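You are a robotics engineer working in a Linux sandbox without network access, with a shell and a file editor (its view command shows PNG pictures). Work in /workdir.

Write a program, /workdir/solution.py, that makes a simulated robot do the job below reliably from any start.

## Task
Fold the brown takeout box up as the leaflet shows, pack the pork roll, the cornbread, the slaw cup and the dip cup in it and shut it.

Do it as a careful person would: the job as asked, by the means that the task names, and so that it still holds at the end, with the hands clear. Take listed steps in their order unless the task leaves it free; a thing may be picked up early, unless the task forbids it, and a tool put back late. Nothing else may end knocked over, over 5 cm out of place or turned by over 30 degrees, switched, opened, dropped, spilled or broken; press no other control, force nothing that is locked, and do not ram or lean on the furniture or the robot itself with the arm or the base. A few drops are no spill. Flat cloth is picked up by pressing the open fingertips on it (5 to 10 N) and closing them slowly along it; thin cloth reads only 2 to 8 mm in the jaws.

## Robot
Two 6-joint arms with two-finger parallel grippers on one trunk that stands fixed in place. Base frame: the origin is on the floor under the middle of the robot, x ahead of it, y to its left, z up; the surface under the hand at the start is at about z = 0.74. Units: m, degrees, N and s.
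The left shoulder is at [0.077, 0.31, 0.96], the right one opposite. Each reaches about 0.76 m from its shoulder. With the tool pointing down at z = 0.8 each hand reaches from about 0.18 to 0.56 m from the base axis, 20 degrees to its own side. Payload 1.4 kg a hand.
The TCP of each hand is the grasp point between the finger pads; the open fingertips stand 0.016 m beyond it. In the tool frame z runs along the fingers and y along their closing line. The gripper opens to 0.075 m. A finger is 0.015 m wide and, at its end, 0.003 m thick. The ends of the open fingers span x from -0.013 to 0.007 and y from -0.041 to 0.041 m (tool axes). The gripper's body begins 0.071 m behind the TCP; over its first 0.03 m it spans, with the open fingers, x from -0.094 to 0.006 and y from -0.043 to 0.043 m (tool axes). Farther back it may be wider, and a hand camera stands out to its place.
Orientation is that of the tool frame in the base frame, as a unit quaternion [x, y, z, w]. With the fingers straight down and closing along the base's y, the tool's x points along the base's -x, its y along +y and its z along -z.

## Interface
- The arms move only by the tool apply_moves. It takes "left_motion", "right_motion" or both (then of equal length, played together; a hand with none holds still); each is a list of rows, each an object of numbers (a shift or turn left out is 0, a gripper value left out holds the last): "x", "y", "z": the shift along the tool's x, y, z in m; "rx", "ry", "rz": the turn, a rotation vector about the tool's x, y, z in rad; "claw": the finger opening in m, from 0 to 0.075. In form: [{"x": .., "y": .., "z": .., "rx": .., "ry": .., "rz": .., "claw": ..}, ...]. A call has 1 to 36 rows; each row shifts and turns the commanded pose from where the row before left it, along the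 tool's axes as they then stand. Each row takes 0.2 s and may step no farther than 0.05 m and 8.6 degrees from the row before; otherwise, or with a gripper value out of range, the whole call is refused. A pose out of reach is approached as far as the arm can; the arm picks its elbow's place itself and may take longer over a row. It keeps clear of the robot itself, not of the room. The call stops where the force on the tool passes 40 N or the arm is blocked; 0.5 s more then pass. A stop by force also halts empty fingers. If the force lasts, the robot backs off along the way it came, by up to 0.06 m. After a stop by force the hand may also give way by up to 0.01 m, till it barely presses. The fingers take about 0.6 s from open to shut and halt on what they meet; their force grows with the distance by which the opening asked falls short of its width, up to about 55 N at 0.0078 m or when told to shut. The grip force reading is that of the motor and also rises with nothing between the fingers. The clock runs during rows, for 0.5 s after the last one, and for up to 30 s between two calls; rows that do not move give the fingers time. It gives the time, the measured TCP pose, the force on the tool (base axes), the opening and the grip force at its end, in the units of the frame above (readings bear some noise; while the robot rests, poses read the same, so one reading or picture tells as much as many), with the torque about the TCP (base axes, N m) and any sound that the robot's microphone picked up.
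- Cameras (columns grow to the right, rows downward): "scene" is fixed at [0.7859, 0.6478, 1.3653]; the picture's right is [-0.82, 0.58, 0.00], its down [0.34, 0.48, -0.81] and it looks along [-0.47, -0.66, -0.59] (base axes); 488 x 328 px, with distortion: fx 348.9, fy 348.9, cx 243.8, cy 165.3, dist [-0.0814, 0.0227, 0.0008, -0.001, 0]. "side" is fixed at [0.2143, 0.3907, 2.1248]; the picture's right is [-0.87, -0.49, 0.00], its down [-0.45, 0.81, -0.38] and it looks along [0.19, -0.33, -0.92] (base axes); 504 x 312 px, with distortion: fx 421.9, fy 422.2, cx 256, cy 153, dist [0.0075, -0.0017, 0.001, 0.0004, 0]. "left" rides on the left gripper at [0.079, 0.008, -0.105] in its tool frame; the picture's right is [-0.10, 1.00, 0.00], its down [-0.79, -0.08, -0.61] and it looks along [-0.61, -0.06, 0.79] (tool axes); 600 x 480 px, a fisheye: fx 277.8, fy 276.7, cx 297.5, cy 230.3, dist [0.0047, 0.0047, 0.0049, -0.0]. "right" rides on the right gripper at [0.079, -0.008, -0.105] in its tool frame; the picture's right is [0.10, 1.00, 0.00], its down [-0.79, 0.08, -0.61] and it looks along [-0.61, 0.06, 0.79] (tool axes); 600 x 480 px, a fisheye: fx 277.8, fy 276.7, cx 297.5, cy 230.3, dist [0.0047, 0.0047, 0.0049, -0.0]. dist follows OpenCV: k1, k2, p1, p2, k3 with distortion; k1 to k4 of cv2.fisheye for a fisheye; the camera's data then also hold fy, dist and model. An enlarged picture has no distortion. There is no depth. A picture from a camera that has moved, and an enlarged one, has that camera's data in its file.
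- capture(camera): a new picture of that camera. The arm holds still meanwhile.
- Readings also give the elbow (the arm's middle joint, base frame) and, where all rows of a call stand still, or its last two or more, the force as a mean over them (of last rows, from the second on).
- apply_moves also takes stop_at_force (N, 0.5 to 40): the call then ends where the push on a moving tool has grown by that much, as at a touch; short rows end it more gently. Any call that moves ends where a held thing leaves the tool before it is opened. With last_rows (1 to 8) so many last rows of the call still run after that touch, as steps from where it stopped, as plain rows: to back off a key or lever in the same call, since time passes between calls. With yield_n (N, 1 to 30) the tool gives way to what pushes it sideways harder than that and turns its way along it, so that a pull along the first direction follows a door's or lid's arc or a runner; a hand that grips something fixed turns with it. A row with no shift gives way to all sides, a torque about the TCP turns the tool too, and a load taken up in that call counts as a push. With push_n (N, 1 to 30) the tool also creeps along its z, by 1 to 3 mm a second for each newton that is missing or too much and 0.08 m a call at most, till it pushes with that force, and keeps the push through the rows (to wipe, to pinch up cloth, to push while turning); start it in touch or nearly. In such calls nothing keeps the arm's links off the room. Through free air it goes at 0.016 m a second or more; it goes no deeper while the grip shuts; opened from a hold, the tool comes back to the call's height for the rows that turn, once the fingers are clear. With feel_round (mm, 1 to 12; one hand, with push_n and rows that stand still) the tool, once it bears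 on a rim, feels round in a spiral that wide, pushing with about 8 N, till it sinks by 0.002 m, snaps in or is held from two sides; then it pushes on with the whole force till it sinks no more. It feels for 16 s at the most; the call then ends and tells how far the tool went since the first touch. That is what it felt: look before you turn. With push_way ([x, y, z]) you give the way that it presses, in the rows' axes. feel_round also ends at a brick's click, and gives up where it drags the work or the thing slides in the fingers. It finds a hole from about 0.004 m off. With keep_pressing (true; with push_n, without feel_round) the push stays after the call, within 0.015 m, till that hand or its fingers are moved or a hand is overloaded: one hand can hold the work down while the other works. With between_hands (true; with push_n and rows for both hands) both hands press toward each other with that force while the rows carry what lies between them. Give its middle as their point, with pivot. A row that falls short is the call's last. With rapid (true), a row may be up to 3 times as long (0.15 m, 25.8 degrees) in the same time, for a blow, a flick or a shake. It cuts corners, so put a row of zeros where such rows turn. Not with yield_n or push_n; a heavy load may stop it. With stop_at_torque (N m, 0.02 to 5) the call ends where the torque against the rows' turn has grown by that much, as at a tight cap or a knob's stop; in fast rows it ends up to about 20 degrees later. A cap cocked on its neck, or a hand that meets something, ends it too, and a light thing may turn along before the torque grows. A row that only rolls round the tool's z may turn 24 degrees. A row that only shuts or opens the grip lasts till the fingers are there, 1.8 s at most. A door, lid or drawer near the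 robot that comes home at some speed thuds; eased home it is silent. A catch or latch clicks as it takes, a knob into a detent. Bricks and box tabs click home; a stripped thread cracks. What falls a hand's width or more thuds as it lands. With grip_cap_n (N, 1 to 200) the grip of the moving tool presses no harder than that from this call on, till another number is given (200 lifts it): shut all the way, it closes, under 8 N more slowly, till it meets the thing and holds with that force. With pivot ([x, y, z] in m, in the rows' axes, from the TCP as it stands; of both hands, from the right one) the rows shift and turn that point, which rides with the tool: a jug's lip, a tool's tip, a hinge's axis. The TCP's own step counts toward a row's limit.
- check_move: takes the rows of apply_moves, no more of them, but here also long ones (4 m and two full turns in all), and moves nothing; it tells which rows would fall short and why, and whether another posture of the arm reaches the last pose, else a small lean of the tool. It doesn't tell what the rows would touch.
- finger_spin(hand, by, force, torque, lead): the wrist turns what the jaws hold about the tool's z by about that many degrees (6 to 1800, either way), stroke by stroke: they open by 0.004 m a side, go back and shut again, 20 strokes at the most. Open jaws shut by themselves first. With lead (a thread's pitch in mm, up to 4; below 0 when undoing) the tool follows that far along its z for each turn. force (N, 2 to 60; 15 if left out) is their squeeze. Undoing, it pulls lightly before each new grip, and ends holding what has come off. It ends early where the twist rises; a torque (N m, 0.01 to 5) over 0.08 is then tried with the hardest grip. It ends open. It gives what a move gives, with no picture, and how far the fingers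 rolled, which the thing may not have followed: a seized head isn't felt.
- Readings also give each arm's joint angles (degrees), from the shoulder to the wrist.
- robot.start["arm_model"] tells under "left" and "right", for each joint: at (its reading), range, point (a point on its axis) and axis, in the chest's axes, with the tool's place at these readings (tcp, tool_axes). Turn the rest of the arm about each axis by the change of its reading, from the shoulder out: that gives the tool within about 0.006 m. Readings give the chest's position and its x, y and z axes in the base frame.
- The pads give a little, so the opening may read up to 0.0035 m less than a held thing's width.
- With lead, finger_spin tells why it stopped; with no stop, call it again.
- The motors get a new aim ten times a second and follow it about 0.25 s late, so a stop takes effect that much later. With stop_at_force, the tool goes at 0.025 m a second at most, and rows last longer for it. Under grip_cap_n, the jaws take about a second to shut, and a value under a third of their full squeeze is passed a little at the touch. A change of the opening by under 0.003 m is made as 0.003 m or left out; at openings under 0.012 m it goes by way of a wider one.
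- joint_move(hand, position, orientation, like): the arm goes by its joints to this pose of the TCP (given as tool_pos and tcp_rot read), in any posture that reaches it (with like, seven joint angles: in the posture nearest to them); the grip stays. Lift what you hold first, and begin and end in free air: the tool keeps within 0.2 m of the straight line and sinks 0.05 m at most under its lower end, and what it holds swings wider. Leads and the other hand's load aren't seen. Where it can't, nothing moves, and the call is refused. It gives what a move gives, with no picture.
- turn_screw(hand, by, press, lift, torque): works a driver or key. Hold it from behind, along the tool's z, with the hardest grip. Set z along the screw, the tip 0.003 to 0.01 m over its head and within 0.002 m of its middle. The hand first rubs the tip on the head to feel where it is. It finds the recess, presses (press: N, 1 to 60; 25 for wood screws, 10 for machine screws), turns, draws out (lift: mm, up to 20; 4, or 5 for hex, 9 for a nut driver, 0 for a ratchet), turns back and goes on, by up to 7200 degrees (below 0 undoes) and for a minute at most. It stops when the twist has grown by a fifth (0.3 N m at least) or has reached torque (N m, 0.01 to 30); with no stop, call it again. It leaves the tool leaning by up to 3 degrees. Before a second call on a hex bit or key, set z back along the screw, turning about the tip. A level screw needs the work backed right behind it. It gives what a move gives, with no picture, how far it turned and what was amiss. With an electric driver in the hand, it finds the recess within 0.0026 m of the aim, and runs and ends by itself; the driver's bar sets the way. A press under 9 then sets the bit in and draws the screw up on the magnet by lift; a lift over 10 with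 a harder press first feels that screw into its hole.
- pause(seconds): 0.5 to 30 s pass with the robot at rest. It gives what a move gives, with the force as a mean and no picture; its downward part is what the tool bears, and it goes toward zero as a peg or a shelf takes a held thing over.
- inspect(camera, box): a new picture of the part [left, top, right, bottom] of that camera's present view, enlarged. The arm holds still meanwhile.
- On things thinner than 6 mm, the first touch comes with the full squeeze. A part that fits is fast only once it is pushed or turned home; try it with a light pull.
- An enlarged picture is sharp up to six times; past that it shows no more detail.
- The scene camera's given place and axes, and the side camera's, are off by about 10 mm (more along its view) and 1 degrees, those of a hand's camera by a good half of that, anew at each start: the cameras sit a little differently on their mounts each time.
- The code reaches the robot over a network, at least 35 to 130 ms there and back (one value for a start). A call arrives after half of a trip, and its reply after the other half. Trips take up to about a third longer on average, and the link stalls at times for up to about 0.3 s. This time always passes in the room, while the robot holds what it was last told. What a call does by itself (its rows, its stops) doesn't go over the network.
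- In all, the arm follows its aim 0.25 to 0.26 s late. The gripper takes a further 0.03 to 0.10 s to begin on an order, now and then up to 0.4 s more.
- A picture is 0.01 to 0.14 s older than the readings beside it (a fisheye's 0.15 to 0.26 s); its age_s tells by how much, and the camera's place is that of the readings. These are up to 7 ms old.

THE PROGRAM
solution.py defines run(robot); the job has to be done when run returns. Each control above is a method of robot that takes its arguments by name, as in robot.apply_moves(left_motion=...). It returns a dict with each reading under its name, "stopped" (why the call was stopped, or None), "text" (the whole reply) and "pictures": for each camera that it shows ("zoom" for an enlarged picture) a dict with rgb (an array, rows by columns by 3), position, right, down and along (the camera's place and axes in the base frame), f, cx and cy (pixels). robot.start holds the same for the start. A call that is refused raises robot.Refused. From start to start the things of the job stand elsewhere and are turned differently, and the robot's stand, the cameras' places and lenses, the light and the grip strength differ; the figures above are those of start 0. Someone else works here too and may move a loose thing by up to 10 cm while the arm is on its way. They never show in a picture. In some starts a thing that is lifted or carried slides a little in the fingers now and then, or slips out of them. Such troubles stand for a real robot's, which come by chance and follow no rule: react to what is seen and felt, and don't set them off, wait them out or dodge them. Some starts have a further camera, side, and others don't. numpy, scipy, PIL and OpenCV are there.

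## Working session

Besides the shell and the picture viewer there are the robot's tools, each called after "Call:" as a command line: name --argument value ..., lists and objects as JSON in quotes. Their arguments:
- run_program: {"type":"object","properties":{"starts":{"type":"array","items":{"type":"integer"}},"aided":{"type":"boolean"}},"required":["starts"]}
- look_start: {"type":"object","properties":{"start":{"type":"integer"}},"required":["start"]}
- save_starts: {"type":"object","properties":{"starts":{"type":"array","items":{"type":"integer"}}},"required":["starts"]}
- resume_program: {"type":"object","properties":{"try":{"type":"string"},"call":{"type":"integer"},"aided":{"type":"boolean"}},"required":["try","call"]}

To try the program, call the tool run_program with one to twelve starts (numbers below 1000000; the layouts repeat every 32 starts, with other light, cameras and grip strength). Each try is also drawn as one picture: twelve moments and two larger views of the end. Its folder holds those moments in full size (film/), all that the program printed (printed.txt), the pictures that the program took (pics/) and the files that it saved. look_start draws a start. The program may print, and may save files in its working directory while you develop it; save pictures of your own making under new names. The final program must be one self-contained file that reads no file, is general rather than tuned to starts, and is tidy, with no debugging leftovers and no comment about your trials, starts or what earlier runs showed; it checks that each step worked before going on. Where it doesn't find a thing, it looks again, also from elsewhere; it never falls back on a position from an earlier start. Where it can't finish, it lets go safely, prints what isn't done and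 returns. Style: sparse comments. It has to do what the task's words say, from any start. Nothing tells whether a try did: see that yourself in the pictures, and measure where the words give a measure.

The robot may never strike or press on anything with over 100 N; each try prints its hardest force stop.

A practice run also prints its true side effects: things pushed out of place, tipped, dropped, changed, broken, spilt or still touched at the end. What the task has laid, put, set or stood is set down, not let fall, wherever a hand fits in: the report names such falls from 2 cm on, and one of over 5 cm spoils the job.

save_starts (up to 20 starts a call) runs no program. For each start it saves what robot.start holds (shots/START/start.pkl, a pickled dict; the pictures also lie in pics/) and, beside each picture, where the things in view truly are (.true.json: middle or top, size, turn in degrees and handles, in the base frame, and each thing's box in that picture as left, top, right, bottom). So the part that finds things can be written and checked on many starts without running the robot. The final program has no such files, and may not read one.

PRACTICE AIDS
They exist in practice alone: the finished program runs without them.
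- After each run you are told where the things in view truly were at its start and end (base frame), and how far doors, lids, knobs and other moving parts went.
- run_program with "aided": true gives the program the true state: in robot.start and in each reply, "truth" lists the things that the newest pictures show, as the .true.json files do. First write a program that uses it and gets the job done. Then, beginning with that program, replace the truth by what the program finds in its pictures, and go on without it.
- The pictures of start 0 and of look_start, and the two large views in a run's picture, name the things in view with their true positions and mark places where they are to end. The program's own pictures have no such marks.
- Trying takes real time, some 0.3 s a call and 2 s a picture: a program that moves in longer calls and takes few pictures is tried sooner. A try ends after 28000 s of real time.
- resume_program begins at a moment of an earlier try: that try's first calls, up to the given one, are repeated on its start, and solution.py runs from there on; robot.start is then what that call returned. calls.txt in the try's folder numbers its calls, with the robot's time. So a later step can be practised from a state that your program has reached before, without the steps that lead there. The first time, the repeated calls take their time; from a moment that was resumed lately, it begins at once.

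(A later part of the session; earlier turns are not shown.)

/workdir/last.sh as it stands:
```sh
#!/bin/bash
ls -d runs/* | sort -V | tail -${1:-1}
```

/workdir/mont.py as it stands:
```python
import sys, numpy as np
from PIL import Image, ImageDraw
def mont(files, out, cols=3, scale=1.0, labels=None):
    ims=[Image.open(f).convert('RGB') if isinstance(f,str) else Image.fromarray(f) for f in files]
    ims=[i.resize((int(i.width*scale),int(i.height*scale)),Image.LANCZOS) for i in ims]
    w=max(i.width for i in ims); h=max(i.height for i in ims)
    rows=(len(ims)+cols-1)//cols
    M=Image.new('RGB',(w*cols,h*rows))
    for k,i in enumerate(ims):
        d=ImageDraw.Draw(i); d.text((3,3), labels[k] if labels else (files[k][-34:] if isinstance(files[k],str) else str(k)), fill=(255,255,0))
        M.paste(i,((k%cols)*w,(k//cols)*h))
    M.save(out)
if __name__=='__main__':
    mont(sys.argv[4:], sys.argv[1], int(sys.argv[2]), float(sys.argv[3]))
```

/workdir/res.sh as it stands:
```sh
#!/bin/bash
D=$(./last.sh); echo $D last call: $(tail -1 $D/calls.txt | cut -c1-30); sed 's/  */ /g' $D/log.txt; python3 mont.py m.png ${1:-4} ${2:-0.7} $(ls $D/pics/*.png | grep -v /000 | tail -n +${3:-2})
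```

```bash
cd /workdir && cat dev/do.py
```

```text
class Hands:
    def __init__(self, robot, arms, box, things):
        self.robot, self.arms, self.box, self.things = robot, arms, box, things

    def balls(self, arm):
        return cloud(arm, arm.joints(*arm.goal), ik(arm.name, *arm.cmd)[0], arm.claw)

    def way_to(self, arm, tip, R, width=0.0, other=None):
        q0, q1 = arm.joints(*arm.goal), arm.joints(tip, R)
        return thin(arm, np.r_[[q0], route(arm, q0, q1, self.box, self.things, other or self.balls(arm.other), width)])

    def travel(self, arm, tip, R, claw=0.0, way=None):
        way = way or self.way_to(arm, tip, R, max(claw, arm.claw))
        arm.bias *= 0
        if not arm.path(way, claw=claw, step=0.048, turn=8.4):
            arm.goal = arm.true(arm.raw)
            raise Failed(f'the {arm.name} arm was held up')

    def park(self, arm):
        self.travel(arm, vec(0.27, 0.44 * SIDE[arm.name], 0.94), frame(lean(0, 12), hor(180)), arm.claw)

    def pin(self, arm, tip, R, load, way=None):
        self.travel(arm, tip - R[:, 2] * 0.04, R, way=way)
        arm.go(tip + UP * 0.006)
        arm.settle(2)
        arm.load = load
        arm.path([(tip - UP * 0.002, R, ZERO, ZERO, None, 2), (tip, R, -UP * 4), (tip, R, -UP * load)], step=0.02)
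        self.anchor, self.counter = arm.pos, np.zeros(3)

    def unpin(self, arm):
        tip, R = arm.goal
        tip = tip + (arm.pos - self.anchor) * [1, 1, 0]
        arm.path([(tip, R, -UP * 3), (tip + UP * 0.008, R), (tip - R[:, 2] * 0.04, R)], step=0.02)

    def braced(self, arm, holder, way, **kw):
        """Moves one hand while the other meets its push; returns how far the held card has slid."""
        if holder is None:
            if not arm.path(way, step=0.02, **kw):
                raise Failed(f'the {arm.name} arm was held up')
            return ZERO
        self.counter = capped(self.counter - (holder.pos - self.anchor) * [40, 40, 0], 1.5)
        pulls = [self.counter - (point[2] if len(point) > 2 else ZERO) * [1, 1, 0] for point in way]
        hold = [(*holder.goal, capped(pull, 0.45 * holder.load) - UP * holder.load) for pull in pulls]
        together(arm, way, holder, hold, step=0.02, **kw)
        for _ in range(3):
            if 'left the tool' in (arm.last['stopped'] or ''):
                together(arm, way[-1:], holder, hold[-1:], step=0.02, **kw)
        if arm.short:
            raise Failed(f'the {arm.name} arm was held up')
        return (holder.pos - self.anchor) * [1, 1, 0]

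    def say(self, arm, t, tip, slid):
        log('  ', t.name, ' '.join('%.0f' % t.box.angles[n] for n in (CHAIN if t.name == 'inner' else ['back', 'lid'] if t.name == 'lid' else [t.name])), 'err', (arm.pos - tip - slid) @ t.box.R * 1000, 'push', arm.push @ t.box.R, 'pin', (slid @ t.box.R * 1000)[:2], tstr(arm.last))

    def stroke(self, arm, holder, R, touches):
        first = touches[0]
        tips = [t.tips(t.turn @ R) for t in touches]
        arm.go(tips[0] + first.away * 0.012)
        arm.settle(2)
        slid, drift, found = ZERO, ZERO, ZERO
        if first.thrust:
            slid = self.braced(arm, holder, [(tips[0] - first.away * 0.004, first.turn @ R, ZERO, ZERO, None, 3), (tips[0], first.turn @ R, -first.away * first.thrust, ZERO, None, 3)])
            self.say(arm, first, tips[0], slid)
            found = first.away * np.clip((arm.pos - slid - tips[0]) @ first.away, -0.008, 0.008)
        extra = 0.0
        for tip, t in list(zip(tips, touches))[1:]:
            for _ in range(4 if t.thrust > 1 or t is touches[-1] or t.name.endswith(('wing', 'flap')) else 1):
                slid = self.braced(arm, holder, [(tip + slid + found + drift, t.turn @ R, t.force - t.away * extra, ZERO, t.width, 2)], grip_cap_n=30)
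                self.say(arm, t, tip + found, slid)
                error = tip + slid + found - arm.pos
                lag = -error @ t.away
                drift = np.clip(drift + 0.7 * error, -0.025, 0.025)
                extra = np.clip(extra + 200 * lag, 0, 6)
                if lag > 0.015 and t.name == 'lid':
                    raise Failed('jam')
                if lag < 0.0025:
                    break
        return [tip + slid + found for tip in tips]

    def crease(self, arm, holder, touch, R):
        """Bears on a folded wall till it has sunk far enough to stay upright afterwards."""
        hinge, M = self.box.bent({touch.name: 0}).hinge(touch.name)

        def polar():
            out, along, up = (arm.pos - hinge) @ M
            return np.hypot(out, up), np.degrees(np.arctan2(up, out)), along

        radius, _, along = polar()
        radius = 0.044
        sunk, pull, first = 0.0, 0.0, None
        for step in range(11):
            r, angle, now = polar()
            pull += 80 * (radius - r)
            axes = M @ ry(-142 - sunk)
            force = axes[:, 2] * norm(touch.force) * min(1, 0.35 * (step + 1))
            force = force * arm.bearable((arm.pos, R, force, ZERO)) + axes[:, 0] * np.clip(pull + 200 * (radius - r), -4, 5)
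            self.braced(arm, holder, [(arm.pos + M[:, 1] * (along - now), R, force, ZERO, None, 3)])
            if step >= 2:
                first = first or polar()[1]
                sunk = max(0, polar()[1] - first)
            log('   crease r %.1f a %.1f sunk %.1f' % (polar()[0] * 1000, polar()[1], sunk), force @ axes, tstr(arm.last))
            if sunk > 13:
                break

    def pair(self, sweeps, spots, load, hands):
        t0 = time.time()
        for total, arm, sweep, R, entry, spot, grip, *info in plan_pair([self.arms[h] for h in hands], sweeps, spots, self.things, load)[:6]:
            holder = arm.other
            q = holder.joints(spot, grip)
            try:
                ways = self.way_to(holder, spot - grip[:, 2] * 0.04, grip), self.way_to(arm, entry, sweep.touches[0].turn @ R, other=cloud(holder, q, [q, loaded(holder.name, q, -UP * load)]))
                break
            except Failed as e:
                log(e)
        else:
            raise Failed('no way to reach it with both hands')
        B = self.box
        log('plan %.2f' % total, arm.name, sweep.touches[0].name, np.round(np.array(info) * [1000, 100, 100]), 'z', R[:, 2] @ B.R, 'x', R[:, 0] @ B.R, 'pin', B.b(spot)[:2] * 1000, grip[:, 2] @ B.R, 't %.0f' % (time.time() - t0))
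        assert total > 0.1
        self.pin(holder, spot, grip, load, ways[0])
        self.travel(arm, entry, sweep.touches[0].turn @ R, sweep.touches[0].width, ways[1])
        return arm, holder, sweep, R

    def fold(self, sweeps, spots, load=10, hold=0, hands=('right', 'left')):
        arm, holder, sweep, R = self.pair(sweeps, spots, load, hands)
        touches = [t for t in sweep.touches if norm(t.force) < 8]
        tips = self.stroke(arm, holder, R, touches)
        for t in sweep.touches[len(touches):]:
            self.crease(arm, holder, t, R)
        if hold:
            self.robot.pause(seconds=hold)
        name = touches[0].name
        log('held', tstr(self.robot.pause(seconds=0.5)))
        rest = 0.5 * sweep.touches[-1].box.angles[name]
        way = [(tip, t.turn @ R) for tip, t in zip(tips, touches) if t.box.angles[name] > rest - 18][::-1]
        self.braced(arm, holder, way + [(way[-1][0] - way[-1][1][:, 2] * 0.05, way[-1][1])])
        self.T.take(arm.last)
        self.box.angles[name] = rest + 8
        self.park(arm)
        self.unpin(holder)
        self.park(holder)
        self.T.look()

    def roll_front(self, hands=('left', 'right')):
        box = self.box
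        spots = [box.w(x, y, CARD) for x in (-0.05, 0, 0.05) for y in (0.0, 0.03, 0.06)]
        arm, holder, sweep, R = self.pair([Rollover(box, along) for along in (-0.02, 0, 0.02)], spots, 10, hands)
        tips = self.stroke(arm, holder, R, sweep.touches)
        tip = sweep.clamp.tips(R) + tips[-1] - sweep.touches[-1].tips(R)
        self.robot.capture(camera=arm.name)
        for width in (0.027, 0.021, 0.015, 0.009, 0.0):
            self.braced(arm, holder, [(tip - box.R[:, 1] * 0.0 , R, -UP * 2, ZERO, width, 3)], grip_cap_n=40)
            log('clamp', arm.width, arm.last[arm.name + '_finger_force'], (arm.pos - tip) @ box.R * 1000, tstr(arm.last))
        self.robot.capture(camera=arm.name); self.robot.capture(camera=holder.name)
        self.braced(arm, holder, [(tip, R, -UP * 8, ZERO, None, 6)], grip_cap_n=30)
        log('down', arm.width, (arm.pos - tip) @ box.R * 1000, tstr(arm.last))
        return arm, holder, tip, R

    def drag(self, goal, spots, load=10):
        box = self.box
        score, arm, spot, stance = plan_drag(self.arms.values(), box, goal, spots, self.things, load)
        log('DRAG', arm.name, '%.2f' % score, spot * 1000, stance[:, 2], stance[:, 0])
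        if score < 0:
            raise Failed('no way to slide the box')
        R = box.R @ stance
        tip = box.w(spot) + UP * lowest(R)
        self.travel(arm, tip + UP * 0.05, R, WIDE)
        arm.go(tip + UP * 0.006)
        arm.settle(2)
        arm.path([(tip - UP * 0.002, R, ZERO, ZERO, None, 2), (tip, R, -UP * load, ZERO, None, 2)])
        p, Q = arm.true(arm.raw)
        held = box.b(p), box.R.T @ Q

        def carried():
            p, Q = arm.true(arm.raw)
            yaw = azimuth((Q @ held[1].T)[:, 0])
            return Box(*(p - rz(yaw) @ held[0])[:2], yaw, box.angles)

        extra = np.zeros(3)
        for _ in range(5):
            now = carried()
            shift, turn = goal.w(spot) - now.w(spot), wrap(goal.yaw - now.yaw)
            log('   left', shift * 1000, '%.1f' % turn, 'push', arm.push, tstr(arm.last))
            if norm(shift) < 0.004 and abs(turn) < 1.5:
                break
            force = (unit(shift) * 0.5 * min(1, norm(shift) / 0.01) - UP) * load + extra
            torque = UP * np.clip(turn / 20, -0.2, 0.2)
            steps = [between(now, goal, share) for share in np.linspace(0, 1, 2 + int(norm(shift) / 0.03 + abs(turn) / 8))]
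            arm.path([(b.w(spot) + UP * lowest(R), b.R @ stance, force, torque) for b in steps], step=0.02, turn=5)
            extra = np.clip(extra + (goal.w(spot) - carried().w(spot)) * 100, -3, 3)
        now = carried()
        box.set(*now.c[:2], now.yaw)
        tip, R = box.w(spot) + UP * lowest(R), box.R @ stance
        arm.path([(tip, R, -UP * load, ZERO, None, 2), (tip, R, -UP * 2), (tip + UP * 0.01, R), (tip + UP * 0.05, R)], step=0.02)
        log('   box', box.c[:2] * 1000, '%.1f' % box.yaw, 'off', self.T.off * [1000, 1000, 1], tstr(arm.last))
        return arm

    def haul(self, hauls):
        options = [(*o, haul, arm) for haul in hauls for arm in self.arms.values() for o in haul.options(arm, self.things, 1)]
        if not options:
            raise Failed('no way to take hold of it')
        score, R, entry, _, haul, arm = max(options, key=lambda o: o[0])
        first, last = haul.touches[0], haul.touches[-1]
        log('HAUL', arm.name, '%.2f' % score, R[:, 2] @ self.box.R, self.box.b(first.P) * 1000)
        self.travel(arm, entry, R, first.width)
        arm.go(first.P + first.away * 0.012)
        arm.settle(2)
        arm.go(first.P)
        arm.grip(0, 20, hold=1)
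        log('  w', arm.width, tstr(arm.last))
        for t in haul.touches[1:]:
            arm.path([(t.P, t.turn @ R, t.force)], step=0.025, turn=6)
            log('  err', (arm.pos - t.P) @ self.box.R * 1000, tstr(arm.last))
        arm.settle(2)
        log('  err', (arm.pos - t.P) @ self.box.R * 1000, tstr(arm.last))
        return arm, haul, R

    def land(self, arm, bite, roll, share):
        self.travel(arm, *bite.point(roll, WIDE, 0.02 + bite.length * sind(bite.box.angles[bite.name]))[:2], claw=WIDE)
        arm.go(*bite.point(roll, WIDE, 0.007)[:2])
        arm.settle()
        arm.path([bite.point(roll, WIDE, -0.001)[:2] + (ZERO, ZERO, None, 2), bite.point(roll, WIDE, 0, 9, 0, share) + (None, 2)])
        st('press', bite, arm)

    def let_go(self, arm, bite, roll):
        bite.foot = bite.foot + 0.7 * bite.slip(arm, roll)
        arm.path([bite.point(roll, arm.width, 0, 8), bite.point(roll, WIDE, 0, 5) + (WIDE, 3), bite.point(roll * 0.7, WIDE, 0.008)[:2], bite.point(0, WIDE, 0.07)[:2]], grip_cap_n=200)

    def nip(self, arm, bite, level):
        """Takes the panel between its edge and the crease and rolls it up; tells how that went."""
        angle, top = bite.box.angles[bite.name], bite.top
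        roll, share = (level, 0.4) if angle < 7 else (min(2, level + angle / 8), 0)
        self.land(arm, bite, roll, share)
        width = bite.length * cosd(angle) + 0.005
        bite.foot = bite.foot + bite.M[:, 0] * (bite.behind - 0.005)
        arm.path([bite.point(roll, width, 0, 9, 0, share) + (width, 3)], hold=1, grip_cap_n=200)
        grip = arm.last[arm.name + '_finger_force']
        st('close %.0f' % grip, bite, arm)
        if grip < 2.5:
            result = 'low' if bite.slip(arm, roll) @ bite.M[:, 0] > 0.002 else 'high'
            self.let_go(arm, bite, roll)
            return result
        bite.foot = bite.foot + 0.7 * bite.slip(arm, roll)
        way = [bite.point(roll, width, 0, 22, 1, share) + (None, 2), bite.point(roll + 0.5, width, 0, 22, 1) + (width - 0.0035, 2)]
        way += [bite.point(r, width - 0.002, 0, 22 - r / 6, 1 - r / 20, 0, 0.2) for r in np.linspace(4, top, 7)]
        arm.path(way, hold=2)
        grip = arm.last[arm.name + '_finger_force']
        st('top %.0f' % grip, bite, arm)
        self.let_go(arm, bite, top)
        return 'lifted' if grip > 1.5 else 'slipped'

    def lift(self, name, alongs, goal=13, hands=('right', 'left'), watch=None):
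        level = -2.0
        for attempt in range(6):
            angle = sum(self.box.angles[n] for n in watch or [name])
            if angle >= goal:
                break
            score, arm, bite, info = plan_bite([self.arms[h] for h in hands], self.box, name, self.things, alongs, 0.009 if name == 'top' else 0.011)
            log('NIP', name, '%.0f' % angle, arm.name, '%.2f' % score, info, 'level %.1f' % level)
            assert score > 0.2
            hands = (arm.name,)
            result = self.nip(arm, bite, level)
            level += {'high': -0.9, 'low': 0.9, 'slipped': -0.4}.get(result, 0)
            log(result, self.T.take(arm.last))
            self.T.look(arm.name)
        self.park(arm)


def wall_sweep(box, name, along, press=16):
    start, length = box.angles[name], span(name)
    angles = np.linspace(start, 136, max(4, int((136 - start) / 14)))
    touches = [Touch(box.bent({name: a}), name, length - np.interp(a, (15, 25, 45, 100, 125), (0.05, 0.032, 0.019, 0.015, 0.01)), along,
                     np.interp(a - start, (0, 15, 100), (0.5, 1.2, 2.5)), np.interp(a, (30, 65), (3, 0))) for a in angles]
    return Sweep(touches + [Touch(box.bent({name: 146}), name, length - 0.01, along, press)])


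def tuck_sweep(box, name, along, top):
    start, length = box.angles[name], span(name)
    angles = np.r_[np.arange(start, 55, 12), np.linspace(max(65, start), top, int((top - 35) / 17))]
    return Sweep([Touch(box.bent({name: a}), name, length - np.interp(a, (15, 25, 45, 100), (0.042, 0.03, 0.017, 0.013)), along,
                        np.interp(a - start, (0, 15, 100), (0.5, 1.2, 3.5)), np.interp(a, (30, 65), (4.5, 0))) for a in angles])


def lid_touch(box, back, lid, along):
    total = back + lid
    radius = span('lid') - 0.025 / sind(np.clip(total, 20, 65)) - np.interp(lid, (20, 66), (0, 0.035))
    return Touch(box.bent({'back': back, 'lid': lid}), 'lid', radius, along, 1, np.interp(total, (100, 130), (0, -0.5)), lead=np.interp(total, (60, 110), (25, 0.1)))


def lid_sweep(box, along):
    now = box.angles['back'], box.angles['lid']
    states = [now] + [(a, max(now[1], a / 10)) for a in np.arange(now[0] + 12, 84, 13)] + [(89, 10), (90, 25), (90, 40), (90, 55), (90, 67)]
    return Sweep([lid_touch(box, *state, along) for state in states], ('lid', 'flap'))


class Cage:
    """One of the open fingers on the lid, that far behind its front edge, and the other before the flap."""

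    def __init__(self, box, along, behind, slant, width, push=0.0, press=0.0):
        O, M = box.bent({'flap': 0}).hinge('flap')
        self.box, self.name, self.width, self.thrust = box, 'flap', width, 0
        self.P = O + M @ vec(sind(slant) * width / 2 - behind, along, cosd(slant) * width / 2 - CARD / 2)
        self.away, self.force, self.inward = -M[:, 2], M @ vec(-push, 0, press), -M[:, 0]
        self.turn = M @ ry(slant - 90)

    def tips(self, Rs):
        return self.P - self.turn[:, 2] * jut(Rs, self.turn[:, 2])[..., None]

    def flaw(self, Rs, tips):
        return 0 * tips[:, 0]


class Tuck(Sweep):
    def __init__(self, box, along):
        rest, width = box.angles['flap'], 0.054

        def cage(back, lid, flap, spare, push, press=0.0):
            slant = np.degrees(np.arccos((0.029 * sind(flap) + CARD / 2) / width))
            behind = width * sind(slant) - 0.029 * cosd(flap) - CARD / 2 - spare
            return Cage(box.bent({'back': back, 'lid': lid + 90 - back, 'flap': flap}), along, behind, slant, width, push, press)

        touches = [cage(90, 67, rest, 0.005, 0), cage(86, 67, rest, 0.001, 0, 0.3)]
        touches += [cage(86, 67, rest + (108 - rest) * f, 0, 4 * f) for f in (0.35, 0.7, 1)] + [cage(86, lid, 108, 0, 4, 0.5) for lid in (72, 78)]
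        touches += [Cage(box.bent({'back': 88, 'lid': lid + 2, 'flap': 93}), along, 0.045, lid + 5, WIDE, 0, press) for lid, press in ((79, 1), (84, 3), (91, 7))]
        super().__init__(touches, ('flap', 'lid') + CHAIN)

    def postures(self, hand, middle):
        pitch, flip = (a.ravel() for a in np.meshgrid(np.arange(-40, 41, 8.0), (1, -1)))
        return rx(pitch) @ frame(UP, np.multiply.outer(flip, vec(0, 1, 0)))


class Stop(Touch):
    """Shut fingers pressed on the table against the foot of the back wall."""

    def __init__(self, box, along, force):
        super().__init__(box.bent({'back': 86, 'lid': 71}), 'back', 0.003, along, 0)
        self.force = force

    def flaw(self, Rs, tips):
        return 6 * np.abs((tips - self.P) @ self.away)


def plan_shut(H):
    plans, box = [], H.box
    for arm in H.arms.values():
        presses = [(*o, s) for s in [lid_sweep(box, a) for a in (-0.05, 0, 0.05)] for o in s.options(arm, H.things, 8)]
        tucks = [(*o, s) for s in [Tuck(box, a) for a in (-0.04, 0, 0.04)] for o in s.options(arm.other, H.things, 6)] if presses else []
        stops = [(*o, s) for s in [Sweep([Stop(box, a, f) for f in (ZERO, -UP * 8, -UP * 8 - box.R[:, 1] * 3)], ('back', 'near back ear', 'far back ear')) for a in (-0.03, 0, 0.03)] for o in s.options(arm, H.things, 6)] if tucks else []
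        ends = []
        for press in presses:
            t = press[4].touches[-1]
            q = arm.joints(t.tips(press[1]), press[1])
            ends.append(cloud(arm, q, q))
        for tuck in tucks if stops else []:
            def best(options, clouds):
                apart = [ball_gap(*c, *tuck[3]) for c in clouds]
                scores = [o[0] + min(0, a / 0.045 - 1) * 1.2 for o, a in zip(options, apart)]
                i = np.argmax(scores)
                return scores[i], options[i], apart[i]
            (s1, press, a1), (s2, stop, a2) = best(presses, ends), best(stops, [o[3] for o in stops])
            plans.append((min(tuck[0], s1, s2) + 0.1 * (tuck[0] + s1 + s2 - 3), (tuck[0], s1, s2, a1, a2), arm, press, tuck, stop))
    return max(plans, key=lambda p: p[0])


def shut(H):
    box = H.box
    total, info, arm, press, tuck, stop = plan_shut(H)
    other, R, Q, S = arm.other, press[1], tuck[1], stop[1]
    touches = tuck[4].touches
    log('SHUT %.2f' % total, np.array(info) * 100, arm.name, R[:, 2] @ box.R, (touches[0].turn @ Q)[:, 2] @ box.R, S[:, 2] @ box.R)
    H.travel(arm, press[2], press[4].touches[0].turn @ R)
    H.stroke(arm, None, R, press[4].touches)
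    box.angles.update(back=90, lid=67)
    first = touches[0]
    H.travel(other, tuck[2], first.turn @ Q, first.width)
    other.go(first.tips(first.turn @ Q) + first.away * 0.012)
    other.settle(2)
    H.robot.capture(camera=other.name)
    other.go(touches[1].tips(touches[1].turn @ Q), touches[1].turn @ Q)
    other.settle(1)
    log('caged', tstr(other.last))
    arm.path([(arm.pos + first.away * 0.015, R), (arm.pos + first.away * 0.02 - R[:, 2] * 0.03, R)])
    log('left', tstr(arm.last))
    box.angles.update(back=86, lid=71)
    foot = stop[4].touches[0]
    tip = foot.tips(S)
    H.travel(arm, stop[2], S)
    arm.go(tip + foot.away * 0.01 + UP * 0.004)
    arm.settle(2)
    arm.path([(tip - foot.away * 0.001 + UP * 0.003, S, ZERO, ZERO, None, 2)])
    arm.settle(1)
    arm.load = 8
    arm.path([(tip - foot.away * 0.001 - UP * 0.003, S, ZERO, ZERO, None, 2), (tip - foot.away * 0.001, S, -UP * 8, ZERO, None, 2)])
    H.anchor, H.counter = arm.pos, ZERO
    log('stop', (arm.pos - tip) @ box.R * 1000, tstr(arm.last))
    drift = ZERO
    for t in touches[2:]:
        tip = t.tips(t.turn @ Q)
        for _ in range(4):
            slid = H.braced(other, arm, [(tip + drift, t.turn @ Q, t.force, ZERO, t.width, 2)])
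            error = tip - other.pos
            drift = np.clip(drift + 0.7 * error, -0.025, 0.025)
            log('  tuck %.0f %.0f' % (t.box.angles['lid'], t.box.angles['flap']), 'err', -error @ box.R * 1000, other.push @ box.R, 'pin', slid @ box.R * 1000, tstr(arm.last))
            if error @ t.inward < 0.002 and abs(error @ t.away) < 0.003:
                break
    log(tstr(H.robot.pause(seconds=5)))
    tip = other.pos
    for z in (0.004, 0.012, 0.03, 0.06):
        other.go(tip + UP * z); log('up', z, tstr(other.last))
    box.angles.update(back=90, lid=88, flap=90)
    H.unpin(arm); H.park(arm); H.park(other)
    for _ in range(4):
        log(tstr(H.robot.pause(seconds=8)))
    H.T.look()


def back_sweep(box, name, along):
    return Sweep([Touch(box.bent({name: a}), name, 0.04, along, f) for a, f in ((box.angles[name], 0), (86, 1), (91, 1.5), (96, 2))])


def ear_sweep(box, name, lead, top=150):
    side = np.sign(box.hinge(name)[1][2, 1])
    angles = np.linspace(box.angles[name], top, 8)
    return Sweep([Touch(box.bent({name: a}), name, 0.044, -side * 0.012, np.interp(a - angles[0], (0, 30, 150), (0, 0.5, 0.8)), lead=lead) for a in angles])


def foods(r):
    return [(np.array(t['centre']), rz(t['yaw']), np.array(t['size']) / 2) for t in r['truth'] if t['name'] in ('pork roll', 'cornbread', 'slaw cup', 'dip cup')]


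def resume(robot, path, off=None):
    L, R, B = load_state(robot, path)
    if off is None:
        things, off = load_state.extra
    else:
        things, off = foods(robot.start), [B.c[0] - off[0], B.c[1] - off[1], B.yaw - off[2]]
    H = Hands(robot, {'left': L, 'right': R}, B, things)
    H.T = Track(robot, B, off)
    return H, L, R, B


def keep(H, name):
    save_state(H.arms.values(), H.box, name, (H.things, H.T.off))
```

Call:
resume_program --try "081_start17" --call 672 --aided true

```text
start 17: the program ran to its end; ended at 1259 s after 57 calls; force stops 1, the hardest at 40 N; side effects: to roll broken; pork roll was let fall 3 cm into its place; picture: runs/083_start17/film.png
truly, at the start (base frame, m): brown takeout box middle [0.412, -0.213, 0.741], turned 175.0 degrees; pork roll middle [0.495, 0.037, 0.759], turned -2.0 degrees; brown takeout box inside top [0.412, -0.215, 0.743], turned 175.0 degrees; cornbread middle [0.349, 0.072, 0.757], turned 54.0 degrees; slaw cup middle [0.577, 0.185, 0.76], turned -172.0 degrees; dip cup middle [0.459, 0.211, 0.756], turned 15.0 degrees; brown takeout box right side middle [0.285, -0.203, 0.741], turned to 0.0 degrees (shut 90.0, open 0.0); brown takeout box right front ear middle [0.294, -0.086, 0.741], turned to -0.0 degrees (shut 90.0, open 0.0); brown takeout box front wall middle [0.422, -0.095, 0.741], turned to -0.0 degrees (shut 90.0, open 0.0); brown takeout box wall top middle [0.424, -0.066, 0.741], turned to -0.0 degrees (shut 90.0, open 0.0); brown takeout box right back ear middle [0.275, -0.32, 0.741], turned to 0.0 degrees (shut 90.0, open 0.0); brown takeout box inner wall middle [0.426, -0.036, 0.741], turned to -0.0 degrees (shut 90.0, open 0.0); brown takeout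 box back wall middle [0.403, -0.331, 0.741], turned to -0.0 degrees (shut 90.0, open 0.0); brown takeout box left side middle [0.54, -0.223, 0.741], turned to 0.0 degrees (shut 90.0, open 0.0); brown takeout box left front ear middle [0.549, -0.106, 0.741], turned to -0.0 degrees (shut 90.0, open 0.0); brown takeout box right lid wing middle [0.276, -0.438, 0.741], turned to 0.0 degrees (shut 90.0, open 0.0)
truly, at the end (base frame, m): slaw cup middle [0.646, 0.117, 0.76], turned -179.0 degrees; brown takeout box wall top middle [0.388, 0.118, 0.795], turned to 80.9 degrees (shut 90.0, open 0.0); brown takeout box front wall middle [0.388, 0.121, 0.768], turned to 89.5 degrees (shut 90.0, open 0.0); brown takeout box inner wall middle [0.388, 0.114, 0.77], turned to 98.2 degrees (shut 90.0, open 0.0); brown takeout box lid flap middle [0.388, 0.109, 0.766], turned to 85.4 degrees (shut 90.0, open 0.0); brown takeout box back wall middle [0.383, -0.063, 0.768], turned to 87.8 degrees (shut 90.0, open 0.0)
truly, parts that move: brown takeout box right side turns from 90 (shut) to 0 (open) degrees: 0 at the start, 0 to 90.1 on the way, 89.8 at the end; brown takeout box right front ear turns from 90 (shut) to 0 (open) degrees: -0 at the start, -0 to -0 on the way, -0 at the end; brown takeout box front wall turns from 90 (shut) to 0 (open) degrees: -0 at the start, -0 to 89.5 on the way, 89.5 at the end; brown takeout box wall top turns from 90 (shut) to 0 (open) degrees: -0 at the start, -0 to 81 on the way, 80.9 at the end; brown takeout box right back ear turns from 90 (shut) to 0 (open) degrees: 0 at the start, 0 to 90 on the way, 89.5 at the end; brown takeout box inner wall turns from 90 (shut) to 0 (open) degrees: -0 at the start, -0 to 98.3 on the way, 98.2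 at the end; brown takeout box back wall turns from 90 (shut) to 0 (open) degrees: -0 at the start, -0.1 to 90.5 on the way, 87.8 at the end; brown takeout box left side turns from 90 (shut) to 0 (open) degrees: 0 at the start, 0 to 90 on the way, 89.7 at the end
```

```bash
cd /workdir && ./res.sh 3 0.8
```

```text
runs/083_start17 last call: 729 1259.1 s capture
SHUT 0.41 [99.9 46.6 95.7 3.2 12.6] right [-0.2 -0.6 -0.8] [-0. 0.1 -1. ] [ 0.1 -0.6 -0.8]
 lid 31 3 err [-1.6 0.2 5.1] push [-0.1 -2.6 -0.4] pin [0. 0.] [384 36 -179] bw=32 flap=66 lid=2 lw=94 rw=95
 lid 44 4 err [-1.5 -0.6 -2.3] push [ 1.1 -0.7 0.9] pin [0. 0.] [384 36 -179] bw=42 flap=66 lid=5 lw=94 rw=95
 lid 57 6 err [ 1.4 -0.4 2.3] push [ 1.1 -1.1 -0.8] pin [0. 0.] [384 36 -179] bw=54 flap=66 lid=8 lw=94 rw=95
 lid 70 7 err [4.3 1.6 0.2] push [-0.5 -3.4 -2. ] pin [0. 0.] [384 37 -179] bw=66 flap=66 lid=9 lw=94 rw=95
 lid 83 8 err [-3.7 -0.9 6.8] push [-0.4 -3. -2.4] pin [0. 0.] [384 37 -179] bw=80 flap=66 lid=10 lw=94 rw=95
 lid 89 10 err [ 0.7 1.4 -2. ] push [-0.9 -5. -4.6] pin [0. 0.] [384 37 -179] bw=87 flap=66 lid=10 lw=94 rw=95
 lid 90 25 err [0.9 0.8 0.9] push [-0.6 -4.7 -5.3] pin [0. 0.] [384 37 -179] bw=90 flap=66 lid=21 lw=94 rw=95
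 lid 90 40 err [-0.1 -5.8 6.4] push [-1. -5.1 -7.3] pin [0. 0.] [384 37 -179] bw=90 flap=66 lid=37 lw=94 rw=95
 lid 90 55 err [-3.5 -4.8 6.2] push [-0.7 -4.8 -8.1] pin [0. 0.] [384 37 -179] bw=90 flap=66 lid=51 lw=94 rw=95
 lid 90 67 err [-2.2 -0.4 -0.2] push [-0.5 -5. -8.7] pin [0. 0.] [384 36 -179] bw=90 flap=66 lid=65 lw=94 rw=95
caged [384 36 -179] flap=70 lid=71 lw=94 rw=95
left [384 36 -179] flap=70 lid=71 lw=94 rw=95
stop [-2.9 -0.3 -4.5] [384 36 -179] bw=88 flap=70 lid=72 lw=94
 tuck 71 81 err [-1.3 2.6 -3. ] [0.2 0.9 0.1] pin [ 0.1 -0.2 0. ] [385 29 179] bw=86 flap=76 lid=75 lw=94
 tuck 71 95 err [-0.9 1.5 -1.8] [ 0.6 2.5 -1.2] pin [ 0.2 -0.4 0. ] [386 29 179] bw=86 flap=88 lid=74 lw=94
 tuck 71 108 err [-1.1 0.9 -0.7] [ 0.7 2.7 -0.6] pin [ 0.4 -0.8 0. ] [386 29 179] bw=86 flap=102 lid=74 lw=94
 tuck 76 108 err [-1.6 -0.3 -3.6] [0.6 2. 2.7] pin [ 0.4 -0.8 0. ] [386 29 179] bw=86 flap=104 lid=79 lw=93
 tuck 76 108 err [-0.9 -0.3 -1.7] [1. 1.8 3.1] pin [ 0.4 -0.8 0. ] [386 29 179] bw=86 flap=103 lid=79 lw=93
 tuck 82 108 err [-1.2 -0.3 2. ] [0.9 1.9 2.7] pin [ 0.4 -0.8 0. ] [386 29 179] bw=87 flap=103 lid=83 lw=93
 tuck 81 93 err [ 3.4 -0.8 1.2] [ 0.3 -0.5 0.1] pin [-0.3 0.3 0. ] [386 29 179] bw=87 flap=92 lid=81 lw=93
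 tuck 86 93 err [ 1.5 -2.3 -2.5] [ 0.3 -0.7 -2.3] pin [-0.3 0.3 0. ] [386 29 179] bw=87 flap=91 lid=87 lw=93
 tuck 86 93 err [ 2.1 -2.1 -3. ] [ 0.1 -0.4 -0. ] pin [-0.2 0.3 0. ] [386 29 179] bw=87 flap=91 lid=88 lw=93
 tuck 86 93 err [-0.2 0.1 -2.3] [ 0.2 -0.4 0.4] pin [-0.2 0.3 0. ] [386 29 179] bw=87 flap=91 lid=88 lw=93
 tuck 93 93 err [-0.7 2. -4.2] [ 0.5 -0.4 -3.6] pin [-0.1 -0.1 0. ] [386 29 179] bw=88 flap=85 lid=94 lw=93
 tuck 93 93 err [-0.6 0.8 -3.4] [ 0.4 -0.6 0.4] pin [-0. -0. 0.] [386 29 179] bw=88 flap=85 lid=94 lw=93
 tuck 93 93 err [-0.8 0.5 -3.3] [ 0.6 -0.7 1.6] pin [-0. -0.1 0. ] [386 29 179] bw=88 flap=85 lid=94 lw=93
 tuck 93 93 err [-0.5 0.4 -3.1] [ 0.6 -0.8 2.4] pin [-0. -0.1 0. ] [386 29 179] bw=88 flap=85 lid=94 lw=93
[386 29 179] bw=88 flap=85 lid=94 lw=93
up 0.004 [386 29 179] bw=88 flap=85 lid=94 lw=93
up 0.012 [386 29 179] bw=88 flap=85 lid=94 lw=93
up 0.03 [386 29 179] bw=88 flap=85 lid=94 lw=93
up 0.06 [386 29 179] bw=88 flap=85 lid=94 rw=94
[386 29 179] bw=88 flap=85
[386 29 179] bw=88 flap=85
[386 29 179] bw=88 flap=85
[386 29 179] bw=88 flap=85
LOOK [386 29 179] bw=88 flap=85
```

View /workdir/runs/083_start17/film.png

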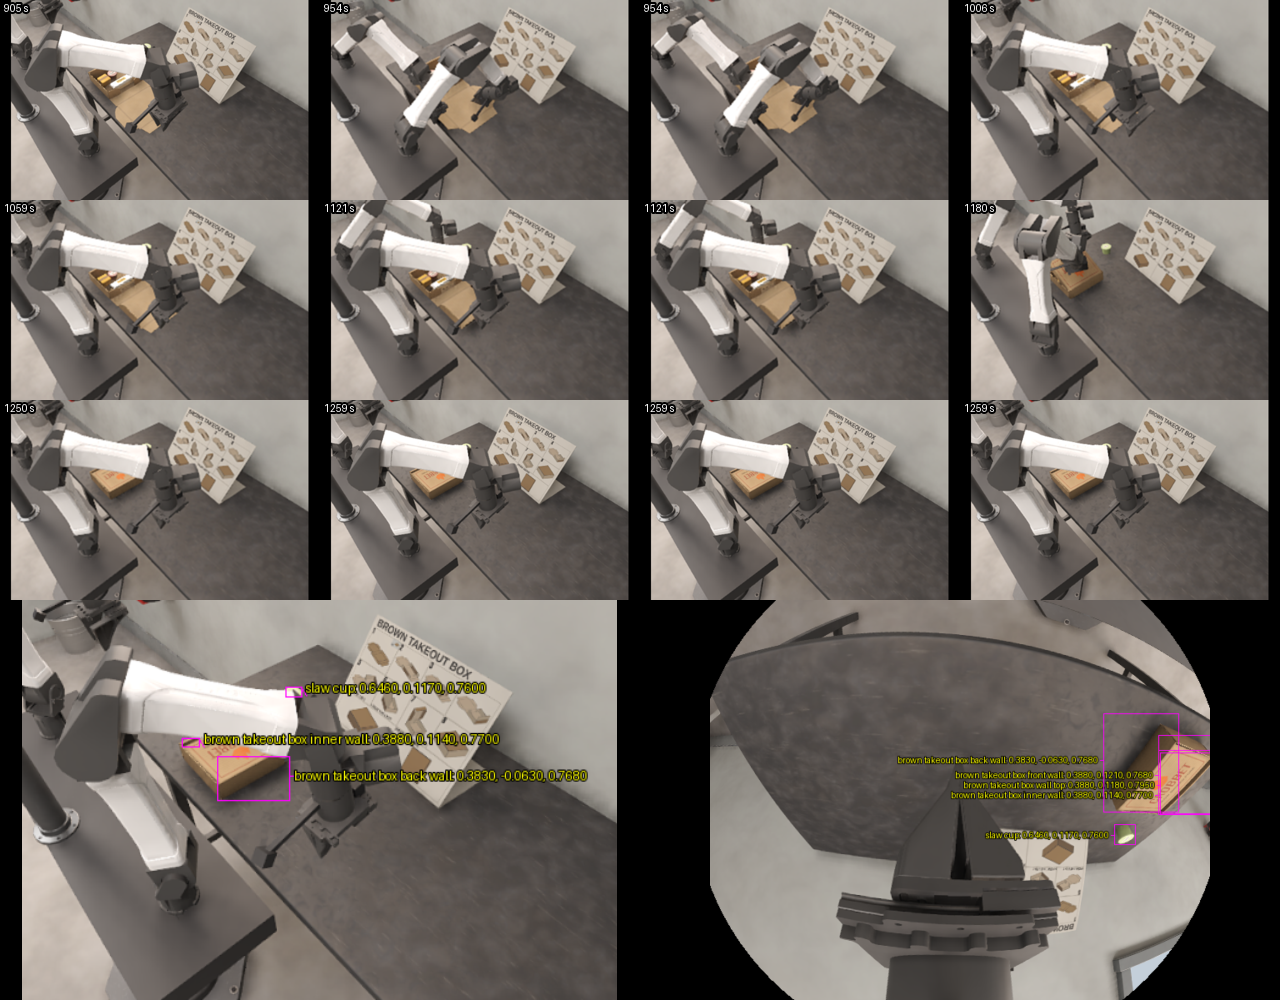

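```bash
cd /workdir && cat dev/core.py dev/model.py
```

```text
import time

import cv2
import numpy as np
from scipy.optimize import least_squares
from scipy.spatial.transform import Rotation as Rot

TABLE = 0.74
CARD = 0.003
UP = np.array([0.0, 0.0, 1.0])
ZERO = np.zeros(3)
TIP = np.array([0.0, 0.0, 0.016])
WRIST = np.array([0.0447, 0.0, 0.182])
UPPER, FORE, HAND = 0.264, 0.2522, 0.074
GAINS = np.array([80.0, 80, 80, 10, 10, 10])
LIMITS = np.array([[-148, -88, 16, -88, -88, -118], [173, 118, 175, 88, 88, 118]])
SIDE = {'left': 1, 'right': -1}


def vec(*v):
    return np.array(v, float)


def norm(v):
    return np.linalg.norm(v, axis=-1)


def unit(v):
    v = np.asarray(v, float)
    return v / np.maximum(norm(v), 1e-12)[..., None]


def capped(v, most):
    return v * min(1.0, most / max(norm(v), 1e-9))


def expm(v):
    return cv2.Rodrigues(np.asarray(v, float))[0]


def logm(R):
    return Rot.from_matrix(R).as_rotvec()


def sind(a):
    return np.sin(np.radians(a))


def cosd(a):
    return np.cos(np.radians(a))


def about(k, a):
    R = np.zeros(np.shape(a) + (3, 3))
    i, j = (k + 1) % 3, (k + 2) % 3
    R[..., k, k] = 1
    R[..., i, i] = R[..., j, j] = cosd(a)
    R[..., j, i] = sind(a)
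    R[..., i, j] = -R[..., j, i]
    return R


def rx(a):
    return about(0, a)


def ry(a):
    return about(1, a)


def rz(a):
    return about(2, a)


def hor(az):
    return rz(az)[..., 0]


def lean(az, tilt):
    """Direction that is tilted from straight down toward the azimuth."""
    return (rz(az) @ ry(180 - np.asarray(tilt)))[..., 2]


def frame(z, x):
    """Tool axes from the fingers' direction and the camera's side."""
    z = unit(z)
    y = unit(np.cross(z, x))
    return np.stack([np.cross(y, z), y, z + 0 * y], -1)


def azimuth(v):
    return np.degrees(np.arctan2(v[..., 1], v[..., 0]))


def wrap(a):
    return (a + 180) % 360 - 180


def shoulder(name):
    return vec(0.06, 0.3 * SIDE[name], 0.96)


def ik(name, tip, R):
    """Joint angles for fingertip poses, and the reach left over."""
    w = tip - R @ WRIST - shoulder(name)
    a = azimuth(w)
    L = rz(-a) @ R
    yaw = np.degrees(np.arcsin(np.clip(L[..., 1, 2], -1, 1)))
    pitch = np.degrees(np.arctan2(L[..., 0, 2], L[..., 2, 2])) % 360
    r = norm(w[..., :2]) - 0.02 - HAND * sind(pitch)
    h = w[..., 2] - HAND * cosd(pitch)
    d = np.hypot(r, h)
    el = np.arccos(np.clip((d * d - UPPER ** 2 - FORE ** 2) / (2 * UPPER * FORE), -1, 1))
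    sh = np.degrees(np.arctan2(r, h) - np.arctan2(FORE * np.sin(el), UPPER + FORE * np.cos(el)))
    el = np.degrees(el) + 13.76
    roll = azimuth((rx(yaw) @ ry(-pitch) @ L)[..., 0])
    return np.stack([a, sh, el, pitch - sh - el, yaw, roll], -1), UPPER + FORE - d


def links(name, q):
    """Shoulder, elbow, wrist joints and fingertip, and the tool's axes."""
    a, sh, el, bend, yaw, roll = np.moveaxis(q, -1, 0)
    A = rz(a)
    pts = [shoulder(name) + A[..., 0] * 0.02]
    for length, angle in ((UPPER, sh), (FORE, sh + el - 13.76), (HAND, sh + el + bend)):
        pts.append(pts[-1] + (A @ ry(angle))[..., 2] * length)
    R = A @ ry(sh + el + bend) @ rx(-yaw) @ rz(roll)
    return pts + [pts[-1] + R @ WRIST], R


def fk(name, q):
    pts, R = links(name, q)
    return pts[-1], R


def jacobian(name, q):
    """Fingertip shift and turn for each joint's turn."""
    pts, R = links(name, q)
    A = rz(q[..., 0])
    axes = [A[..., 2], A[..., 1], A[..., 1], A[..., 1], -(A @ ry(q[..., 1:4].sum(-1)))[..., 0], R[..., 2]]
    points = [shoulder(name), *pts[:4], pts[3]]
    return np.stack([np.concatenate([np.cross(a, pts[4] - p), a], -1) for a, p in zip(axes, points)], -1)


def loaded(name, q, force):
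    """The angles that the soft joints must be asked for to push with this force."""
    return q + np.degrees(force @ jacobian(name, q)[..., :3, :] / GAINS)


def slack(q):
    return np.minimum(q - LIMITS[0], LIMITS[1] - q).min(-1)


def mirrored(points):
    return [(-x, y) for x, y in points[::-1]]


def both_halves(points):
    return points + mirrored(points)


def make_panels():
    """Parent, hinge point, way out from the hinge and outline of each panel on the flat blank."""
    ear = [(104.8, 88.3), (152.5, 88.3), (152.5, 128), (142.3, 147.7), (104.8, 147.7)]
    wing = [(97, 150.7), (106, 152.4), (115, 158.7), (124, 169), (133, 182.7), (141.5, 200.4), (141.5, 293), (97, 310)]
    side = [(101.6, -88.8), (154.4, -88.8), (154.4, 88.8), (101.6, 88.8)]
    table = {
        'base': (None, (0, 0), (0, 1), both_halves([(101.6, -91.5), (101.6, 91.8)])),
        'front': ('base', (0, -91.5), (0, -1), both_halves([(102.6, -144.6), (102.6, -91.5)])),
        'top': ('front', (0, -144.6), (0, -1), both_halves([(99, -151.3), (99, -144.6)])),
        'inner': ('top', (0, -151.3), (0, -1), both_halves([(95.9, -202), (98.7, -151.3)])),
        'back': ('base', (0, 91.8), (0, 1), both_halves([(101.1, 91.8), (101.1, 144.7)])),
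        'lid': ('back', (0, 144.7), (0, 1), both_halves([(97.2, 144.7), (97.2, 317.6)])),
        'flap': ('lid', (0, 317.6), (0, 1), both_halves([(91.5, 317.6), (80, 362)])),
    }
    for name, s, turn in (('near', 1, list), ('far', -1, mirrored)):
        table[name] = 'base', (s * 101.6, 0), (s, 0), turn(side)
        table[name + ' back ear'] = name, (s * 128.6, 88.3), (0, 1), turn(ear)
        table[name + ' front ear'] = name, (s * 128.6, -88.3), (0, -1), turn([(x, -y) for x, y in ear[::-1]])
        table[name + ' wing'] = 'lid', (s * 97, 247), (s, 0), turn(wing)
    return {name: (parent, vec(*hinge, 0) / 1000, vec(*out, 0), np.c_[outline, np.zeros(len(outline))] / 1000)
            for name, (parent, hinge, out, outline) in table.items()}


PANELS = make_panels()


class Box:
    def __init__(self, x, y, yaw, angles=None):
        self.set(x, y, yaw)
        self.angles = dict.fromkeys(PANELS, 0.0) | (angles or {})

    def set(self, x, y, yaw):
        self.c, self.yaw, self.R = vec(x, y, TABLE), yaw, rz(yaw)

    def w(self, *p):
        return self.c + self.R @ np.array(p, float).ravel()

    def b(self, p):
        return (p - self.c) @ self.R

    def bent(self, angles):
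        return Box(*self.c[:2], self.yaw, self.angles | angles)

    def place(self, name):
        """Turn and shift that carry the panel from the flat blank to where it is."""
        parent, hinge, out, _ = PANELS[name]
        if parent is None:
            return self.R, self.c + UP * CARD / 2
        R, t = self.place(parent)
        turned = R @ expm(np.cross(out, UP) * np.radians(self.angles[name]))
        return turned, t + (R - turned) @ hinge

    def hinge(self, name):
        """Middle of the hinge, and the panel's axes: out from the hinge, along it, off the inner face."""
        R, t = self.place(name)
        _, hinge, out, _ = PANELS[name]
        return t + R @ hinge, R @ np.stack([out, np.cross(UP, out), UP], 1)

    def slab(self, name):
        R, t = self.place(name)
        outline = PANELS[name][3]
        low, high = outline.min(0), outline.max(0)
        return t + R @ (low + high) / 2, R, (high - low + UP * CARD) / 2

    def slabs(self, skip=()):
        """The panels that stand up from the table."""
        slabs = [self.slab(name) for name in PANELS if name not in skip]
        return [s for s in slabs if s[0][2] > TABLE + CARD]


def span(name):
    _, hinge, out, outline = PANELS[name]
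    return ((outline - hinge) @ out).max() + (span('inner') if name == 'top' else 0)


def hand_balls(width):
    """Balls that fill the hand, in the tool's axes from the fingertip; the tips come first."""
    balls = []
    for depth, count in ((2, 2), (8, 3), (15, 3), (23, 4), (32, 4), (43, 4), (55, 4), (68, 4)):
        r = max(1.5, np.interp(depth, (0, 28, 68), (2, 6.5, 23.5)) / 2)
        for x in np.linspace(6 - r, -7 - 0.93 * depth + r, count):
            balls += [(x, s * (width * 500 + r), -depth, r) for s in (1, -1)]
    balls += [(x, y, -88, 15) for x in (-8, -32, -56, -82) for y in (-30, 0, 30)]
    balls += [(-45, 0, -125, 32), (-45, 0, -165, 30), (-82, 0, -116, 17), (85, 0, -132, 20)] + [(x, 0, -134, 8) for x in (5, 25, 45)]
    return np.array(balls) / 1000


WRIST_BALLS = np.array([(-70, 0, 78, 33), (-70, 0, 55, 31), (-25, 0, 66, 32), (-3, 0, 10, 47)]) / 1000
FOREARM_BALLS = np.array([(0, 0, -42, 40), (0, 0, -100, 35), (0, 0, -150, 38), (0, 0, -195, 48), (10, 0, -240, 70)]) / 1000


FINGERS = 56


def body(name, q, width=0.0):
    pts, R = links(name, q)
    swing, slope = rz(q[..., 0]), q[..., 1] + q[..., 2]
    parts = (pts[4], R, hand_balls(width)), (pts[2], swing @ ry(slope + q[..., 3]), WRIST_BALLS), (pts[2], swing @ ry(slope), FOREARM_BALLS)
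    centres = [p[..., None, :] + balls[:, :3] @ np.swapaxes(axes, -1, -2) for p, axes, balls in parts]
    return np.concatenate(centres, -2).astype(np.float32), np.concatenate([balls[:, 3] for _, _, balls in parts]).astype(np.float32)


def coarse(centres, radii):
    keep = (radii > 0.0075) | (np.arange(len(radii)) < 2)
    return centres[..., keep, :], radii[keep]


def slab_gap(centres, radii, slabs):
    flat = centres.reshape(-1, 3).T
    gap = np.ones(flat.shape[1], np.float32)
    for middle, R, half in slabs:
        d = np.abs(np.float32(R.T) @ flat - np.float32(middle @ R)[:, None]) - np.float32(half)[:, None]
        gap = np.minimum(gap, np.sqrt((np.maximum(d, 0) ** 2).sum(0)) + np.minimum(d.max(0), 0))
    return (gap.reshape(centres.shape[:-1]) - radii).min(-1)


def ball_gap(centres, radii, others, other_radii):
    flat = centres.reshape(-1, 3)
    square = (others ** 2).sum(1)[:, None] - 2 * others @ flat.T + (flat ** 2).sum(1)
    gap = (np.sqrt(np.maximum(square, 0)) - other_radii[:, None]).min(0)
    return (gap.reshape(centres.shape[:-1]) - radii).min(-1)


def jut(R, way, width=0.0):
    """How far the chisel-shaped tips stand out that way from the point between them."""
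    d = way @ R
    return np.maximum(0.006 * d[..., 0], -0.007 * d[..., 0]) + (width / 2 + 0.002) * np.abs(d[..., 1])


def lowest(R, width=0.0):
    return jut(R, -UP, width)


TRUNK = [(vec(*middle), np.eye(3), vec(*half)) for middle, half in (
    ((0.03, 0, 0.826), (0.134, 0.435, 0.035)), ((0, 0, 0.9), (0.14, 0.12, 0.06)),
    ((0.06, 0.3, 0.94), (0.055, 0.05, 0.1)), ((0.06, -0.3, 0.94), (0.055, 0.05, 0.1)))]
```

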